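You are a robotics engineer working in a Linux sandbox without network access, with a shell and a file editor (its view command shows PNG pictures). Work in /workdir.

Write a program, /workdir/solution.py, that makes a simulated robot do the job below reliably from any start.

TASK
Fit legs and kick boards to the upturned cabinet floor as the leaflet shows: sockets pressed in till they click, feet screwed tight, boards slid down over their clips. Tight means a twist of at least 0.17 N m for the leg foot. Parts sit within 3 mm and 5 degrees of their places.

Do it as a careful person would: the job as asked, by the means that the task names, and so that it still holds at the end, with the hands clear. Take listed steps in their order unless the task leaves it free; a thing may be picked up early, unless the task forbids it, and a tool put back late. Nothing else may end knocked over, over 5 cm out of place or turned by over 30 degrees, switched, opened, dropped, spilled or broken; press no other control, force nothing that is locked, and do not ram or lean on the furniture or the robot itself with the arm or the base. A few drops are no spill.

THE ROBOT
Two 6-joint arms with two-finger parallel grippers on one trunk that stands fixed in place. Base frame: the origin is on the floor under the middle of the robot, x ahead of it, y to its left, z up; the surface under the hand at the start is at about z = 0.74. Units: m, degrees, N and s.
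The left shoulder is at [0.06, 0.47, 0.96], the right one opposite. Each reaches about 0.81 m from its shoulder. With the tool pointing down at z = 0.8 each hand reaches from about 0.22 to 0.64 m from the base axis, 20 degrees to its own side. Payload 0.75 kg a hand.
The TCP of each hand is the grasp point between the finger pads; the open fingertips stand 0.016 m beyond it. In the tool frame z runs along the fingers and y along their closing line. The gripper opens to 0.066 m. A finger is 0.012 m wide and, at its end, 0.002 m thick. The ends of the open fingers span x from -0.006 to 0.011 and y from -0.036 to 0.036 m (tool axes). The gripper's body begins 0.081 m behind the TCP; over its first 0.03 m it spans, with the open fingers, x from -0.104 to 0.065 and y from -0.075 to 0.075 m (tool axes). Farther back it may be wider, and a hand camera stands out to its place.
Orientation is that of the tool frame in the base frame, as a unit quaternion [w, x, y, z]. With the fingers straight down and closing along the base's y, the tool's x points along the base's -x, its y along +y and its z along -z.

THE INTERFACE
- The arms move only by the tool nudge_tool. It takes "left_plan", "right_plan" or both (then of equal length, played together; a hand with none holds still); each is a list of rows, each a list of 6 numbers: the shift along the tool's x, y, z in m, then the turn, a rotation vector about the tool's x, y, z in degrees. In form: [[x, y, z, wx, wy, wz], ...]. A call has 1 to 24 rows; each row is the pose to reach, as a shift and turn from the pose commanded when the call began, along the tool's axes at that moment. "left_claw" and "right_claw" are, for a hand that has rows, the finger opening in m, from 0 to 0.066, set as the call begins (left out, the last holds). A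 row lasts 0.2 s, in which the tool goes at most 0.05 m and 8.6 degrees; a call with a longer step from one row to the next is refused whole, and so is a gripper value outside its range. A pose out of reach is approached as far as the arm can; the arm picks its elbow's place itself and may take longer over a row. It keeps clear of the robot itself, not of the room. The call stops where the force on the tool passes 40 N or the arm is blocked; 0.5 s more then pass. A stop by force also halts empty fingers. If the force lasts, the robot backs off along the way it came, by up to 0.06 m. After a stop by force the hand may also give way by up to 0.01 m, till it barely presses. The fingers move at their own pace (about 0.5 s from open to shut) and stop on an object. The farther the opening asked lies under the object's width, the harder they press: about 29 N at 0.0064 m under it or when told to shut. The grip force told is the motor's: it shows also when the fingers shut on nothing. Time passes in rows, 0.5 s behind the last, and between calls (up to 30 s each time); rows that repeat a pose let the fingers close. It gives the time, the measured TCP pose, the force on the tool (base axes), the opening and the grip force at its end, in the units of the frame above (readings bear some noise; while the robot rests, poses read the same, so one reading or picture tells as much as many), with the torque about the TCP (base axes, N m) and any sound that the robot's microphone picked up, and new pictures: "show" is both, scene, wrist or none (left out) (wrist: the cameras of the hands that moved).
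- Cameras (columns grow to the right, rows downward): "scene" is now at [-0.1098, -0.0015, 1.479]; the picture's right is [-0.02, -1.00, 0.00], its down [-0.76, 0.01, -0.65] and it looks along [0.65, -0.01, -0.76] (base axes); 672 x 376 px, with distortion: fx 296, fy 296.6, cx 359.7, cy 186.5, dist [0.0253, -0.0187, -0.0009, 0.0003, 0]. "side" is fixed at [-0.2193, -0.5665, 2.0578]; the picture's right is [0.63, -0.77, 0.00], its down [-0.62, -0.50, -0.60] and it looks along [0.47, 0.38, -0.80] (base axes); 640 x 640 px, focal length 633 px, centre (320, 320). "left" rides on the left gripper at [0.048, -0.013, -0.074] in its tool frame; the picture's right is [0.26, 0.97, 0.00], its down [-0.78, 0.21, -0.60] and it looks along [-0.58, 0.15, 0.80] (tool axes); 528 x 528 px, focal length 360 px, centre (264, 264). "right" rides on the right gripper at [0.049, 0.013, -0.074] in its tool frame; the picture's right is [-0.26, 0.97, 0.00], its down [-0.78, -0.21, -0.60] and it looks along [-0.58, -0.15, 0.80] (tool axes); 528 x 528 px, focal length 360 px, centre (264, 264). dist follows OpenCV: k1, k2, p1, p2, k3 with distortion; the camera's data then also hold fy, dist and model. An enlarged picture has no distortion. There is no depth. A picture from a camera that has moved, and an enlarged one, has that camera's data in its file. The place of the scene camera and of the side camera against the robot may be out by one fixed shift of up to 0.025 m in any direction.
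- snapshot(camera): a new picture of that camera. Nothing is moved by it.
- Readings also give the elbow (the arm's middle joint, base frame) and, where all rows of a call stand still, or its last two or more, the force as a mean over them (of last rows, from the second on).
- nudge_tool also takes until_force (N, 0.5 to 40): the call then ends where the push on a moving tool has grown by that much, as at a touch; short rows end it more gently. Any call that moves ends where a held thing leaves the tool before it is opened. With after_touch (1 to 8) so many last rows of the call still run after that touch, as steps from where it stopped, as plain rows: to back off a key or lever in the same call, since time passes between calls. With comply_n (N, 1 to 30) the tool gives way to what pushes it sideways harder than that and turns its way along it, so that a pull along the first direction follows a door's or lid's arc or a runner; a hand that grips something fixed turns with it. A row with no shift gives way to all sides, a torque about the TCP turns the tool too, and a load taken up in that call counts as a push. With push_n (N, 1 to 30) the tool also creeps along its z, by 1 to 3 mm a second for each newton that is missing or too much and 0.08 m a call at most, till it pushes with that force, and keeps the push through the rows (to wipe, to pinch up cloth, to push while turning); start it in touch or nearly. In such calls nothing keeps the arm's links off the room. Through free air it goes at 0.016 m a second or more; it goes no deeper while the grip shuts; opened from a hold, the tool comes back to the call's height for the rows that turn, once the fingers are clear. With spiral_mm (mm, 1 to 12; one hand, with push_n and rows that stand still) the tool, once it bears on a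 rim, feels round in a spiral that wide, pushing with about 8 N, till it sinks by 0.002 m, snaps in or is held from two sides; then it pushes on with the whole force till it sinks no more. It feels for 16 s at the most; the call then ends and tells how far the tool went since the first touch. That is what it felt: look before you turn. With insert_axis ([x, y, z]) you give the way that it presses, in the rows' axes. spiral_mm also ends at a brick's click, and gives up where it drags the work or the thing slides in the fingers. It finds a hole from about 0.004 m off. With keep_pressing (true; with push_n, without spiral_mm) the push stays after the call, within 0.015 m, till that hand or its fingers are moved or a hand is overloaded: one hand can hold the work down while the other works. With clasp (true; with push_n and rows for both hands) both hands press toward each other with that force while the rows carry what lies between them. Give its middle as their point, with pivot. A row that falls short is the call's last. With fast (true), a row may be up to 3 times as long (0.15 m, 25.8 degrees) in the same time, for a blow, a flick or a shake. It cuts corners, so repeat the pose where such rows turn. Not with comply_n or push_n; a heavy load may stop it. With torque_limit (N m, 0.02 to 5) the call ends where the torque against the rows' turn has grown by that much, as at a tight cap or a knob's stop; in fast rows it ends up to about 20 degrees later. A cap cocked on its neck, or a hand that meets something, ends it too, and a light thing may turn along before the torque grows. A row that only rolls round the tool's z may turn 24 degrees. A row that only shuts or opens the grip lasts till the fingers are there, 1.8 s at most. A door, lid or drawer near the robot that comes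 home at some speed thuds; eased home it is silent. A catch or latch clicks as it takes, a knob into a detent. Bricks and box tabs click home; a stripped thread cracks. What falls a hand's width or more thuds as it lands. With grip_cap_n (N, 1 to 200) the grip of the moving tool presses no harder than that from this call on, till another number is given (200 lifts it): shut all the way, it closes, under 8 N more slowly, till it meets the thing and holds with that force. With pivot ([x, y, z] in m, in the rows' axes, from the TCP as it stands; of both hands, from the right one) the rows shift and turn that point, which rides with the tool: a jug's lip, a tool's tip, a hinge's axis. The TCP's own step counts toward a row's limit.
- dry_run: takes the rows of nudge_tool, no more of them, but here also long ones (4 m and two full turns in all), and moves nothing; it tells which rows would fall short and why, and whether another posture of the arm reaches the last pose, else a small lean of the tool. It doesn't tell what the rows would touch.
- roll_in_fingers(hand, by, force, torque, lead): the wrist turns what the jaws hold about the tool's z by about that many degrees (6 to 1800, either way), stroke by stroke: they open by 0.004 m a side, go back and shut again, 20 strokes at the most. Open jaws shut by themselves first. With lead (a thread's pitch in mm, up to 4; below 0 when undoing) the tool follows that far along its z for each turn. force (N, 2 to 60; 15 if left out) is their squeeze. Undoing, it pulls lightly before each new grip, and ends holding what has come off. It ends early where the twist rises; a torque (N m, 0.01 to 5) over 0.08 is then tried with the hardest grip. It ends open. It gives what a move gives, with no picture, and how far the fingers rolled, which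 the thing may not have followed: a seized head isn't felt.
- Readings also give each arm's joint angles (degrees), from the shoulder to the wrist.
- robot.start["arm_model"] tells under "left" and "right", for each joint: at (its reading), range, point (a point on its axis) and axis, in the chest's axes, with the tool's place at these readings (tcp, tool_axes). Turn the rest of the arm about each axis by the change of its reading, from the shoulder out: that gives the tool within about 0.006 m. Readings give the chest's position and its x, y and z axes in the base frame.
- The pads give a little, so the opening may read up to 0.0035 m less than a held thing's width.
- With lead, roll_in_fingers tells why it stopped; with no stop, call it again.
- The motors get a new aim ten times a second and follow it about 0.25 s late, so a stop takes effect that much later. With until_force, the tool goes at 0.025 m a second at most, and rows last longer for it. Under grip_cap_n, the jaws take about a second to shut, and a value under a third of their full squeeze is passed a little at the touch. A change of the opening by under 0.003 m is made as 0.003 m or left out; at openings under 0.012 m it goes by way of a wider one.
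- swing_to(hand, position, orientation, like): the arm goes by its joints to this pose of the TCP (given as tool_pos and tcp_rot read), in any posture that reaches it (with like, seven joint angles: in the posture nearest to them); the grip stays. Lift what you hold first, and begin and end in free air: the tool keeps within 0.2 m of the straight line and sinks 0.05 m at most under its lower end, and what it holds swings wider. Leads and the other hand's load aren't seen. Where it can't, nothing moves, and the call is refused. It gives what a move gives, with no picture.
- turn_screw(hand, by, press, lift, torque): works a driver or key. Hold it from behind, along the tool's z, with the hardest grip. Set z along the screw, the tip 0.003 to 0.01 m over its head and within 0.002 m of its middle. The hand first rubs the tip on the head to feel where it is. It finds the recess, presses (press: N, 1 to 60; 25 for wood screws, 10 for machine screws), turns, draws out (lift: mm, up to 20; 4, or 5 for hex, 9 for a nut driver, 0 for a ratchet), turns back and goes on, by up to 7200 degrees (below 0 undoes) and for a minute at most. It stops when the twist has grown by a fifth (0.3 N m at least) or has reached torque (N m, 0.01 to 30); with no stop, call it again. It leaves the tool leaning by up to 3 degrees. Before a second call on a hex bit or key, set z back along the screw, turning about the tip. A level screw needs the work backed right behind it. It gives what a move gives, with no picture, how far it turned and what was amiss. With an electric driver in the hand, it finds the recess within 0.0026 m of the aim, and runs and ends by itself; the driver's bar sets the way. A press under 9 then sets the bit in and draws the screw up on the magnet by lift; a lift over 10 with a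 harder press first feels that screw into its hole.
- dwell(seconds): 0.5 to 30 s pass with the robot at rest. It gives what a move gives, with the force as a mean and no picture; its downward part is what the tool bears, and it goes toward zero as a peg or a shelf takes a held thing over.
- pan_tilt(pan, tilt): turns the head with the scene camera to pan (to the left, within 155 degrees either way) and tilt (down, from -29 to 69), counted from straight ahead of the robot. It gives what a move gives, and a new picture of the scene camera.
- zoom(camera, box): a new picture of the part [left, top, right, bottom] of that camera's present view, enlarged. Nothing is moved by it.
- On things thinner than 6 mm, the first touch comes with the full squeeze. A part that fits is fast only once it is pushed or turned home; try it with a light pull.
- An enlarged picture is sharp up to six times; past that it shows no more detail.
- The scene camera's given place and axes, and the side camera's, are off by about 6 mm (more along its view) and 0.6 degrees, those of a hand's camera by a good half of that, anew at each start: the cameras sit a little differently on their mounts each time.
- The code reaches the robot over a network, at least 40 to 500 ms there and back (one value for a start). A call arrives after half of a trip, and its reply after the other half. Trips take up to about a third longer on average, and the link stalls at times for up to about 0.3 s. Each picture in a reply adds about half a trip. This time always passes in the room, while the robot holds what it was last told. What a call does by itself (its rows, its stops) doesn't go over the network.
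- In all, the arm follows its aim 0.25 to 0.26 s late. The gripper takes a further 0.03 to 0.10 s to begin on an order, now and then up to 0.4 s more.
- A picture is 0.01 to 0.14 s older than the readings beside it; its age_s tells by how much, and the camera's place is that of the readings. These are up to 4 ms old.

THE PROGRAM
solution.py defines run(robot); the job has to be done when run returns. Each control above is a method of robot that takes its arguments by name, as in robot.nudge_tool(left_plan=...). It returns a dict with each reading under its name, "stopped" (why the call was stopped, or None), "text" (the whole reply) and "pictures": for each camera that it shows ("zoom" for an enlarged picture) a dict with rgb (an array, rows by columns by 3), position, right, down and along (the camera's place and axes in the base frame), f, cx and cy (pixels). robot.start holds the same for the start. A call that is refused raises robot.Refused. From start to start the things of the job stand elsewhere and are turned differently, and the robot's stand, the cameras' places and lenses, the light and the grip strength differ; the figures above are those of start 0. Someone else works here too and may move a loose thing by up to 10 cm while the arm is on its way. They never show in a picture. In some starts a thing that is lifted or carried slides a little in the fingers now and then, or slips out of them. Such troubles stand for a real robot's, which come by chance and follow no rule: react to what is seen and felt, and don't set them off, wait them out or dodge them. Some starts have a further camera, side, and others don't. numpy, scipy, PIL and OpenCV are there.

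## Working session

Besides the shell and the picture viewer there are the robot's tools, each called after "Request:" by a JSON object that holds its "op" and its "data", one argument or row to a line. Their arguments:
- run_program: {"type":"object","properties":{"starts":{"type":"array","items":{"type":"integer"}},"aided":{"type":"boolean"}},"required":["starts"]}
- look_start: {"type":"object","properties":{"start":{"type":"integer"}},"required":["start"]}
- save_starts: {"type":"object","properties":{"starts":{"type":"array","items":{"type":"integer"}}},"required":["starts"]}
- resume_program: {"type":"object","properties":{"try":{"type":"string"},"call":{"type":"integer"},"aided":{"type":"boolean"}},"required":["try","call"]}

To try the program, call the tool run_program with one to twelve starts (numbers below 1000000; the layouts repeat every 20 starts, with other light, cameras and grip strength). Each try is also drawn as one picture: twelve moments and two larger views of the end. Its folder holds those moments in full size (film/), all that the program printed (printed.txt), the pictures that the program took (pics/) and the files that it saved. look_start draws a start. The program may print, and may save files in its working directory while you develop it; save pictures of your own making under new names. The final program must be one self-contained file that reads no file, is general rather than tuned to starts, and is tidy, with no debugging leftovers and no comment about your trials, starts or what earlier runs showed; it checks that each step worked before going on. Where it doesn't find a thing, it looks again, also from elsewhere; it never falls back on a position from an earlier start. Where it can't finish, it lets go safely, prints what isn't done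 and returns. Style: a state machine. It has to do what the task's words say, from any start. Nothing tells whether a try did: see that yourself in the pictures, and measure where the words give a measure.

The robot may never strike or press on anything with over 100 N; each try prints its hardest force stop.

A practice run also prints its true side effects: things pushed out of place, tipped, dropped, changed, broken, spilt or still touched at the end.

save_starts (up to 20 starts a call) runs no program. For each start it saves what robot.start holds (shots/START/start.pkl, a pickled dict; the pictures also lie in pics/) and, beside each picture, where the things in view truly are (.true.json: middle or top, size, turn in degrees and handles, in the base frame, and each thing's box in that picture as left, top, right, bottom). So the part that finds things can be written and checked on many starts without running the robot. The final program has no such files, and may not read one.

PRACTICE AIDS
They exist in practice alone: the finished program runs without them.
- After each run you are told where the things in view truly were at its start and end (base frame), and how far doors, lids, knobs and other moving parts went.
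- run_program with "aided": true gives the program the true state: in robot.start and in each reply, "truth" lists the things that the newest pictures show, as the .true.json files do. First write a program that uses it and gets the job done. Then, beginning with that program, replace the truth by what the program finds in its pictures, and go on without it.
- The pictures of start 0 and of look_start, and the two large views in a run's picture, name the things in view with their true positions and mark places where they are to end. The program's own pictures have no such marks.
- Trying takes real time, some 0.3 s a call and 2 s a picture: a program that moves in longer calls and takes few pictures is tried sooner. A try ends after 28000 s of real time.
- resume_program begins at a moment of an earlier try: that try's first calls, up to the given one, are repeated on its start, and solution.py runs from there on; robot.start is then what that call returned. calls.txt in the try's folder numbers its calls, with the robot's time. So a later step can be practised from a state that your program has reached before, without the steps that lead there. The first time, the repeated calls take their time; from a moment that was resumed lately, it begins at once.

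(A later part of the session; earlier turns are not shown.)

```bash
cd /workdir; ls; wc -l src/*
```

```text
bore.py
build.py
cal0.py
cal1.py
cal2.py
cal3.py
cal4.py
cal5.py
carve.py
col.py
det.py
dev_rec.py
dims.py
dv.py
ev.sh
exp1.py
exp10.py
exp11.py
exp12.py
exp13.py
exp14.py
exp15.py
exp16.py
exp17.py
exp2.py
exp3.py
exp4.py
exp5.py
exp6.py
exp7.py
exp8.py
exp9.py
explib.py
fixdims.py
ih.py
ih2.py
lg.py
lib.py
par.sh
pics
plan.py
reach.py
rg.sh
runs
shots
show.py
solution.py
src
srv0.py
srv1.py
srv2.py
start0
stiff.py
t1.py
tmp
tools.py
tq.py
xlib.py
zb.py
zd.py
   112 src/p1_base.py
   169 src/p2_shapes.py
   254 src/p3_vision.py
   205 src/p4_arm.py
   126 src/p5_calib.py
   429 src/p6_things.py
   316 src/p7_plan.py
   465 src/p8_skills.py
   203 src/p9_job.py
  2279 total
```

```bash
cd /workdir; cat src/p8*
```

```text
# ---------------------------------------------------------------- skills

ROOM = 30 * MM
PITCH = 3 * MM
TIGHT_TWIST = 0.33
FINE_BLURS = 1.5, 1.0, 0.5, 0.3, 0.2
STAGGER = 13 * MM
SNAP_FORCES = 12, 18, 24, 29, 34


class Hand(Arm):
    """An arm at work among the things on the bench.

    Fine moves steer the load, whose pose in the tool is the hold, or else the bare tool.
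    The nose is the point of it that matters most.
    """

    def __init__(self, robot, side):
        super().__init__(robot, side)
        self.world = self.load = self.width = None
        self.hold, self.nose = np.eye(4), PAD
        self.bias, self.parked = np.zeros(6), False

    # Moving about

    def room(self, path):
        """The clearance of the hand and its load in each of these postures."""
        tools = self.tool_at(path)
        gaps = arm_clearance(self.world, self, tools, self.opening, [self.load], most=ROOM)
        if self.load:
            points = apply(tools @ self.hold, self.load.kind.skin)
            gaps = np.minimum(gaps, clearance(self.world, points, [self.load], most=ROOM))
        return gaps

    def crowding(self, path):
        if np.isnan(path).any():
            return np.inf
        gaps = self.room(path)
        return np.mean((1 - gaps / ROOM) ** 4) + 10 * (gaps < 3 * MM).sum()

    def ascent(self, joints, height):
        """The freest way up from a posture."""
        tool = self.tool_at(joints)
        rises = np.linspace(0, 1, 7)[:, None] * (height - tool[2, 3])
        if rises[-1] < 5 * MM:
            return joints[None]
        inward = (self.shoulder - tool[:3, 3]) * [1, 1, 0]
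        ways = [self.solve(np.array([pose(rise * (UP + lean * unit(inward))) @ tool for rise in rises]), SLACK)
                for lean in (0, 0.3, 0.7, 1.2)]
        ways.append(joints - rises / np.linalg.norm(inward) * [0, 1, 0, 0, 0, 0])
        return ways[np.argmin([self.crowding(way) + 0.01 * k for k, way in enumerate(ways)])]

    def travel(self, goal, claw=None):
        """Go to a posture over the top of everything."""
        if np.isnan(goal).any():
            raise Trouble(f"the {self.side} arm cannot reach that far")
        options, self.parked = [], False
        for height in (0.88, 0.93, 0.99, 1.06):
            up, down = self.ascent(self.joints, height), self.ascent(goal, height)
            tucked = [np.r_[way[-1, 0], self.rest[1:3], 0, self.rest[4], way[-1, 5]] for way in (up, down)]
            for via in ([], tucked[1:], tucked):
                corners = np.array([up[-1], *via, down[-1]])
                crowding = self.crowding(np.linspace(corners[:-1], corners[1:], 14).reshape(-1, 6)) * len(corners)
                options.append((crowding + 0.002 * len(options), [*up[1:], *np.repeat(corners, 2, 0), *down[-2::-1]]))
                if crowding < 0.002:
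                    break
            if min(option[0] for option in options) < 0.02:
                break
        self.follow(min(options, key=lambda option: option[0])[1], claw)

    def lift(self, height=0.04):
        """Go straight up as far as the arm reaches, and with a load till that is out of what it stands in."""
        if self.load:
            self.load.frame = self.frame
            tops = [thing.corners[:, 2].max() for thing in self.world.touching(self.load) if thing.kind is not CARDS]
            height = max(height, max(tops, default=0) + 0.012 - self.load.corners[:, 2].min())
        path = self.solve(np.array([raised(self.tool, rise) for rise in np.arange(6 * MM, height + 3 * MM, 6 * MM)]), SLACK)
        self.follow([self.joints, *itertools.takewhile(lambda joints: np.isfinite(joints[0]), path)])

    def park(self):
        if not self.parked:
            self.travel(self.rest)
            self.swing(self.rest)
            self.parked = True

    def grasp(self, claw):
        self.send([self.aim] * 4, claw)

    # Fine moves

    @property
    def frame(self):
        return self.tool @ self.hold

    def postures(self, frames):
        joints = self.solve(np.asarray(frames) @ inverse(self.hold), SLACK)
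        if np.isnan(joints).any():
            raise Trouble(f"the {self.side} arm cannot reach that far")
        return joints

    def stroke(self, frame, distances, way=-1, force=0.0, along=UP):
        """Aims that lead through these distances from a pose, going away (1) or toward it (-1)."""
        joints = self.postures([pose(distance * along) @ frame for distance in (*distances, distances[-1] + 5 * MM)])
        rates = joints[-1] - joints[-2]
        self.sense = way * np.sign(rates) * (abs(rates) > 0.075 * DEG)
        return [one + self.lead(one, self.sense) + self.bias + self.yield_to(one, -force * along, self.tip(frame))
                for one in joints[:-1]]

    def glide(self, frames):
        """Aims that lead smoothly through these poses."""
        joints = self.postures(frames)
        senses = np.clip(np.gradient(joints, axis=0) / (0.6 * DEG), -1, 1)
        return [one + self.lead(one, sense) + self.bias for one, sense in zip(joints, senses)]

    def tip(self, frame):
        return apply(frame, self.nose[None])[0]

    def offset(self, frame):
        """How far the nose lies and is turned from where this pose would have it."""
        return np.r_[self.tip(self.frame) - self.tip(frame), pose_step(self.frame @ inverse(frame))[3:]]

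    def sunk(self, frame):
        return -self.offset(frame)[2]

    def under(self, frame):
        """This pose, moved level to where the nose now is."""
        return pose(self.offset(frame)[:3] * [1, 1, 0]) @ frame

    def learn(self, frame, gain):
        errors = np.nan_to_num(self.solve(frame @ inverse(self.hold), SLACK) - self.joints)
        self.bias = np.clip(self.bias + gain * errors, -2 * DEG, 2 * DEG)

    def line_up(self, frame, distance, within, tries, along=UP):
        """Dip toward a pose again and again, learning where to aim, till the nose stops on its line."""
        goal = pose(distance * along) @ frame
        for _ in range(tries):
            self.send(self.stroke(goal, [8 * MM] * 2, 1, along=along)
                      + self.stroke(goal, np.array([7, 5.5, 4, 2.5, 1, 0, 0, 0]) * MM, along=along))
            offset, first = self.offset(goal), not self.bias.any()
            lever = self.load.kind.shape.high[0] if self.load else 0.02
            aligned = np.linalg.norm([*np.cross(offset[:3], along), offset[:3] @ along / 3, offset[5] * lever]) < within
            self.learn(goal, 0.9 if first else 0.3 if aligned else 0.5)
            if aligned:
                break

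    # Taking and leaving

    def sight(self, thing):
        """Measure a resting thing from close by, trying the poses in which it looks alike from afar."""
        kind, shape, world = thing.kind, thing.kind.shape, self.world
        view, others = self.look(thing.corners, 20 * MM), screens(world.things, thing)
        guesses = [thing.frame]
        if kind in (CLIPS, TRIMS, POSTS):
            quarters = kind is not POSTS and kind.upright(thing.frame)
            guesses += turned(shape, thing.frame, (90, 180, 270) if quarters else (180,) * (not kind.upright(thing.frame)))
        if kind in (FEET, *BOARDS) and kind.upright(thing.frame) and not world.on_floor(thing):
            guesses.append(raised(thing.frame, 2 * BENCH_Z + POCKET - 2 * thing.corners[:, 2].min()))
        step = 1.5 * MM / np.linalg.norm((thing.corners - thing.middle)[:, :2], axis=1).max() / DEG
        found = [locate(shape, view, turned(shape, guess, np.arange(-4, 5) * step), disc(15 * MM, 1.2 * MM), LEVEL, others, 2)
                 for guess in guesses]
        leaning = [fit_leaning(shape, frame, view, others) for frame, share in found if share > 0.2]
        frame, share = max(found + [(frame, share - 0.07) for frame, share in leaning], key=lambda one: one[1])
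        if share < 0.36:
            world.things.remove(thing)
            world.phantoms.append(thing)
            raise Trouble(f"a {kind.name} is not where it was")
        if kind is FEET:
            frame = frame @ turn("z", -pose_step(inverse(thing.frame) @ frame)[5] / DEG)
        thing.frame = frame

    def take(self, pick):
        """Close on a thing from the hover above it, and lift it."""
        goal = pick.thing.frame @ pick.approach
        self.bias, back = np.zeros(6), unit(UP - goal[:3, 2])
        self.line_up(goal, 22 * MM, 2.5 * MM, 3, back)
        self.send(self.stroke(goal, np.array([17, 12, 8, 5, 3, 1.5, 0, 0, 0]) * MM, along=back))
        if np.linalg.norm(self.offset(goal)[:3] * [1, 1, 0.7]) > 2.2 * MM:
            self.learn(goal, 0.6)
            self.line_up(goal, 0, 2.2 * MM, 2, back)
        self.grasp(0)
        if abs(self.opening + 0.6 * MM - pick.width) > 3 * MM:
            self.grasp(pick.opening)
            raise Trouble(f"the fingers did not close on the {pick.thing.kind.name}")
        self.load, self.width, self.nose = pick.thing, pick.width, np.zeros(3)
        self.hold = step_pose(pose_step(inverse(self.tool) @ goal) * [1, 0, 1, 0, 1, 0]) @ inverse(pick.grip)
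        self.lift()
        self.measure_load()

    def unload(self):
        thing, self.load.frame = self.load, self.frame
        self.load, self.hold, self.nose = None, np.eye(4), PAD
        return thing

    def check_load(self):
        if self.load and self.opening < self.width - 6 * MM:
            lost = self.unload()
            self.world.things.remove(lost)
            raise Trouble(f"a {lost.kind.name} slipped out of the fingers")

    def measure_load(self):
        """Find how the load lies in the fingers, between which it may slide and swivel."""
        self.check_load()
        shape, tool, frame = self.load.kind.shape, self.tool, self.frame
        view, pad = self.look(apply(frame, shape.corners)), apply(tool, PAD[None])[0]
        tool, frame = self.tool, self.frame
        shifts = disc(12 * MM, 1.2 * MM)[:, [0, 2, 1]] @ tool[:3, :3].T
        merit, found, share = -np.inf, frame, 0.0
        for angles in (range(-9, 10, 3), [*range(-36, -9, 3), *range(12, 37, 3)]):
            for angle in angles if share < 0.55 else ():
                guess = spun(frame, pad, step_pose(np.r_[0, 0, 0, tool[:3, 1] * angle * DEG]))
                fit = locate(shape, view, [guess], shifts, FREE, tries=2, blurs=FINE_BLURS)
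                moved = pose_step(pose(-PAD) @ inverse(tool) @ fit[0] @ inverse(self.hold) @ pose(PAD))
                doubt = abs(moved) @ [3, 15, 3, 0.3, 0.15, 0.3 * (self.load.kind is not FEET)]
                if fit[1] - doubt > merit:
                    merit, (found, share) = fit[1] - doubt, fit
        if share < 0.33:
            raise Trouble(f"the {self.load.kind.name} was not made out in the fingers")
        self.hold, self.load.frame = inverse(tool) @ found, found

    def let_go(self):
        """Open the fingers and draw them up from the load."""
        self.unload()
        self.grasp(self.width + 10 * MM)
        self.lift(0.035)

    def set_down(self, frame):
        """Stand the load on a free spot."""
        thing, self.nose = self.load, np.zeros(3)
        self.travel(self.postures(raised(frame, 0.03)))
        self.check_load()
        with contextlib.suppress(Trouble):
            self.measure_load()
        self.bias = np.zeros(6)
        self.line_up(frame, 5 * MM, 2.5 * MM, 2)
        self.send(self.stroke(frame, np.array([3.5, 2, 0.5, -1, -2.5, -2.5]) * MM))
        self.let_go()
        thing.frame, thing.score = frame, 0.6

    def withdraw(self):
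        """Get clear of whatever the hand is at; a load that does not come up with it is let go."""
        with contextlib.suppress(Trouble):
            self.check_load()
        if not self.load:
            self.send([self.aim] * 4, self.opening + 8 * MM, grip_cap_n=200)
            return self.lift()
        try:
            self.lift()
        except Trouble:
            self.let_go()

    # Fitting

    def viewpoint(self, entry, guide, mouth):
        """A posture near the entry in which the hand's camera sees most of a guide's mouth past the load."""
        lengthwise = entry[:3, 0] * 0.05
        moves = np.array([np.r_[x, y, z] * MM + k * lengthwise for x in (0, -20, 20, -45, 45) for y in (0, -20, 20, -45, 45)
                          for z in (16, 30) for k in (range(-2, 3) if self.load.kind in BOARDS else (0,))])
        tools = np.array([pose(move) @ entry for move in moves]) @ inverse(self.hold)
        joints = self.solve(tools)
        room = self.room(np.nan_to_num(joints))
        merits = -4 * np.linalg.norm(moves, axis=1) - 5 * (room < 3 * MM) - np.maximum(0.6 - room / (20 * MM), 0)
        merits[np.isnan(joints[:, 0])] = -np.inf
        for k in np.flatnonzero(merits > merits.max() - 1):
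            view = self.view_from(tools[k], self.opening)
            points = apply(guide.frame, guide.kind.shape.outline(apply(inverse(guide.frame), view.eye[None])[0])[1])
            points = points[np.linalg.norm(points - mouth, axis=1) < (0.025 if guide.kind is CLIPS else 0.045)]
            others = [(self.load.kind.shape, tools[k] @ self.hold, MM)]
            others += screens(self.world.all(FEET, POSTS), guide) * (guide.kind is CLIPS)
            merits[k] += view.clear(points, others).sum() / max(1, len(points))
        return joints[merits.argmax()]

    def measure_guide(self, guide, mouth):
        """How a guide is moved from where it should stand."""
        view = self.look(mouth + CORNERS * 0.035 - 0.01 * UP)
        shape, others = guide.kind.shape, screens(self.world.things, guide)
        frames = turned(shape, guide.frame, (-3, 0, 3) if guide.kind is CLIPS else (0,))
        frame, share = locate(shape, view, frames, disc(5 * MM, 1.2 * MM), FREE if guide.kind is POSTS else UPRIGHT,
                              others, blurs=FINE_BLURS[1:])
        if share < 0.25:
            raise Trouble(f"the {guide.kind.name} was not made out past the {self.load.kind.name}")
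        return frame @ inverse(guide.frame)

    def survey_seat(self, seat, twin):
        """Measure the load and its guides; give the load's pose at the entry that suits them best, and their mouths."""
        start = raised(self.world.home(seat) @ twin, seat.depth)
        rates, errors, mouths = [], [], []
        for guide in self.world.guides(seat):
            mouth = self.world.mouth(seat, guide)
            self.travel(self.viewpoint(start, guide, mouth))
            self.measure_load()
            moved = self.measure_guide(guide, mouth)
            mouths.append((mouth, apply(moved, mouth[None])[0]))
            firm = guide.frame[:2, :2].T * [[0.3 if guide.kind in BOARDS else 1], [1]]
            rates += [*firm @ np.c_[np.eye(2), np.cross(UP, mouth - start[:3, 3])[:2]], [0, 0, 0.02]]
            errors += [*firm @ (mouths[-1][1] - mouth)[:2], 0.02 * heading(moved)]
        if not mouths:
            raise Trouble(f"there is nothing to hold the {seat.kind.name}")
        x, y, angle = np.linalg.lstsq(rates, errors)[0]
        rise = np.mean([seen[2] - planned[2] for planned, seen in mouths])
        entry = shift(x, y, rise) @ spun(start, start[:3, 3], turn("z", angle / DEG))
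        return entry, [(apply(inverse(start), planned[None])[0] * [1, 1, 0], seen) for planned, seen in mouths]

    def peck(self, entry):
        """Dip the nose into its guide, and aim better where it lands beside it; whether it went in."""
        self.send(self.stroke(entry, [8 * MM] * 2, 1) + self.stroke(entry, np.arange(7, -5, -1.5) * MM)
                  + self.stroke(entry, [-5.5 * MM] * 3, force=1.0))
        if self.load.kind in BOARDS:
            self.measure_load()
        self.check_load()
        if 1.5 * MM < self.sunk(entry) <= 4.5 * MM:
            self.send(self.stroke(self.under(entry), np.array([-1.5, -3, -4, -4, -4]) * MM - self.sunk(entry), force=3.0))
            if self.load.kind in BOARDS:
                self.measure_load()
        if self.sunk(entry) > 4.5 * MM:
            return True
        offset = self.offset(entry)
        self.learn(pose(-offset[:3] * [1, 1, 0]) @ spun(self.frame, self.tip(self.frame), turn("z", -offset[5] / DEG)), 0.5)
        return False

    def probe(self, entry, reach):
        """Peck at an entry, and then round about it; give the pose at which the nose went in, or None."""
        spokes = [shift()] * 3 + [shift(reach * np.cos(angle), reach * np.sin(angle)) for angle in np.arange(5) * 0.8 * np.pi]
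        return next((spoke @ entry for spoke in spokes if self.peck(spoke @ entry)), None)

    def thread_rails(self, entry, mouths, reach):
        """Bring a board's rails over their clips, one after the other; give its pose at the second, or None."""
        (late, low), (early, high) = mouths
        roll = max(STAGGER - (high[2] - low[2]), 0) / (early[0] - late[0])
        for nose, mouth in mouths[::-1]:
            self.nose, rolled = nose, entry @ turn("y", roll / DEG)
            stage = pose(mouth - self.tip(rolled)) @ rolled
            if nose is early:
                self.line_up(stage, 3 * MM, 1.5 * MM, 2)
            found = self.probe(stage, reach)
            if found is None:
                return None
        return pose(self.tip(found) - self.tip(entry)) @ entry

    def enter(self, seat, twin):
        """Bring the load into its guides; give its pose at their mouths."""
        self.bias = np.zeros(6)
        for reach in np.array([0.7, 1.3, 1.9]) * MM:
            entry, mouths = self.survey_seat(seat, twin)
            if seat.kind in BOARDS:
                found = self.thread_rails(entry, mouths, reach)
            else:
                self.line_up(entry, 3 * MM, 1.5 * MM, 2)
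                found = self.probe(entry, reach)
            if found is not None:
                return found
            self.send(self.stroke(entry, np.linspace(-self.sunk(entry), 10 * MM, 6), 1))
        raise Trouble(f"the {seat.kind.name} would not go in")

    def slide(self, entry, depth):
        """Go down along a guide, pushing harder only where it sticks."""
        while self.sunk(entry) < depth - 2.5 * MM:
            before = self.sunk(entry)
            for force in (0, 4, 9):
                heights = -np.linspace(self.sunk(entry), min(before + 20 * MM, depth), 7)
                self.send(self.stroke(entry, np.r_[heights, heights[-1]], force=force))
                if self.sunk(entry) > min(before + 8 * MM, depth - 2.5 * MM):
                    break
            else:
                return

    def clicked(self):
        return "snap" in self.heard or "click" in self.heard

    def press(self, entry, depth, forces):
        """Press home, harder and harder till there is a click; give the depth that was reached."""
        line = self.under(entry)
        with contextlib.suppress(Trouble):
            for force in itertools.takewhile(lambda _: not self.clicked(), forces):
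                self.send(self.stroke(line, [-depth] * 3, force=force))
        reached = self.sunk(entry)
        self.send(self.stroke(self.frame, [0] * 2))
        return reached

    def fit(self, seat, twin):
        """Set the load into a seat."""
        self.heard = ""
        entry = self.enter(seat, twin)
        depth = entry[2, 3] - self.world.berth(seat)[2, 3]
        if seat.kind is SOCKETS:
            self.press(entry, depth, SNAP_FORCES)
            if not self.clicked():
                raise Trouble("the socket did not click")
        else:
            self.slide(entry, depth)
            if self.press(entry, depth, (3,)) < depth - 3.5 * MM:
                raise Trouble(f"the {seat.kind.name} stuck on its way down")
        self.check_load()
        thing = self.load
        thing.seat, thing.fast = seat, seat.kind is SOCKETS
        try:
            self.let_go()
        finally:
            thing.frame = self.world.berth(seat)

    # Making fast

    def gauge(self, thing, least=0.3):
        """Measure how far above its seat a thing stands; NaN if it does not show there."""
        shape, home = thing.kind.shape, self.world.home(thing.seat)
        view, others = self.look(thing.corners, 12 * MM), screens(self.world.things, thing)
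        heights = np.arange(-2 * MM, thing.seat.short + 8 * MM, 1.2 * MM)
        shifts = (disc(2.5 * MM, 1.2 * MM)[:, None] + np.outer(heights, UP)).reshape(-1, 3)
        frame, share = locate(shape, view, [home], shifts, UPRIGHT, others, 4, slack=(3 * MM, 3 * DEG))
        offset = frame[:3, 3] - home[:3, 3]
        if share < least or np.linalg.norm(offset[:2]) > 4 * MM:
            return np.nan
        thing.frame = raised(home, max(offset[2], 0))
        return offset[2]

    def tamp(self, thing, tool):
        """Push a thing down with the shut fingertips, and feel and see that it is home."""
        depth = thing.frame[2, 3] - self.world.home(thing.seat)[2, 3]
        self.travel(self.postures(raised(tool, 0.03)), 0)
        self.bias, self.heard = np.zeros(6), ""
        self.line_up(tool, 6 * MM, 2 * MM, 2)
        self.slide(tool, depth)
        felt = abs(self.press(tool, depth, SNAP_FORCES if thing.kind is SOCKETS else (5, 10)) - depth) < 3.5 * MM
        self.lift()
        self.grasp(OPEN)
        rise = self.gauge(thing)
        if not (felt if np.isnan(rise) else rise < 2 * MM):
            raise Trouble(f"the {thing.kind.name} is not home")

    def turn_wheel(self, tools, squeeze):
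        """Pinch a wheel so lightly that it can slip, turn it, and come back open; give the twist at the end."""
        stride = 2 if tilt_of(tools[0]) < 11 and len(tools) > 12 else 1
        aims, twist = self.glide(tools)[::stride], 0.0
        with contextlib.suppress(Trouble):
            self.send(aims[:1] * 6 + aims + aims[-1:] * 2, 0, grip_cap_n=squeeze, fast=stride > 1)
            twist = self.moment[2]
        reached = abs(self.postures(tools) - self.joints).sum(1).argmin()
        back = self.glide(tools[::-1])[len(tools) - 1 - reached::2 * stride] + self.glide(tools[[0, 0]])
        self.send([self.aim] * 3 + back, OPEN, grip_cap_n=200, fast=True)
        self.learn(tools[0], 0.3)
        return twist

    def screw(self, foot, sweep):
        """Wind a foot down with a light pinch, and tighten it with a firm one."""
        home, swept = pose(wheel_of(self.world.home(foot.seat))), SWEEP_STEP * np.arange(len(sweep))
        hovers = raised(pose(wheel_of(foot.frame)) @ sweep, 0.03)
        first = (strain(self, hovers) + swept / 360).argmin()
        self.travel(self.postures(hovers[first]), OPEN)
        self.bias, lowest, idle, squeeze = np.zeros(6), np.inf, 0, 12
        while idle < 900 + 2 * swept[-1]:
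            rise = self.gauge(foot)
            if np.isnan(rise):
                raise Trouble("the foot was not made out on its post")
            tools = raised(home @ sweep, np.maximum(rise - swept / 360 * PITCH, 0))
            if lowest == np.inf:
                descent = self.stroke(tools[first], np.array([20, 12, 6, 3, 0, 0]) * MM)
                self.send(descent + self.glide(tools[[*range(first, 0, -1), 0, 0]]))
            lowest, idle = (rise, 0) if rise < lowest - 0.7 * MM else (lowest, idle + max(swept[-1], 120))
            twist = max(self.turn_wheel(tools[:7], squeeze) for _ in range(2)) if rise < 1.2 * MM or idle > 350 else 0
            if twist > TIGHT_TWIST and rise < 2.5 * MM:
                return self.lift()
            if twist > TIGHT_TWIST / 2:
                squeeze, idle = min(squeeze + 2, 24), idle - swept[-1] / 2
            else:
                self.turn_wheel(tools, 7 if idle > 350 else 4)
        raise Trouble("the foot would not screw down")
```

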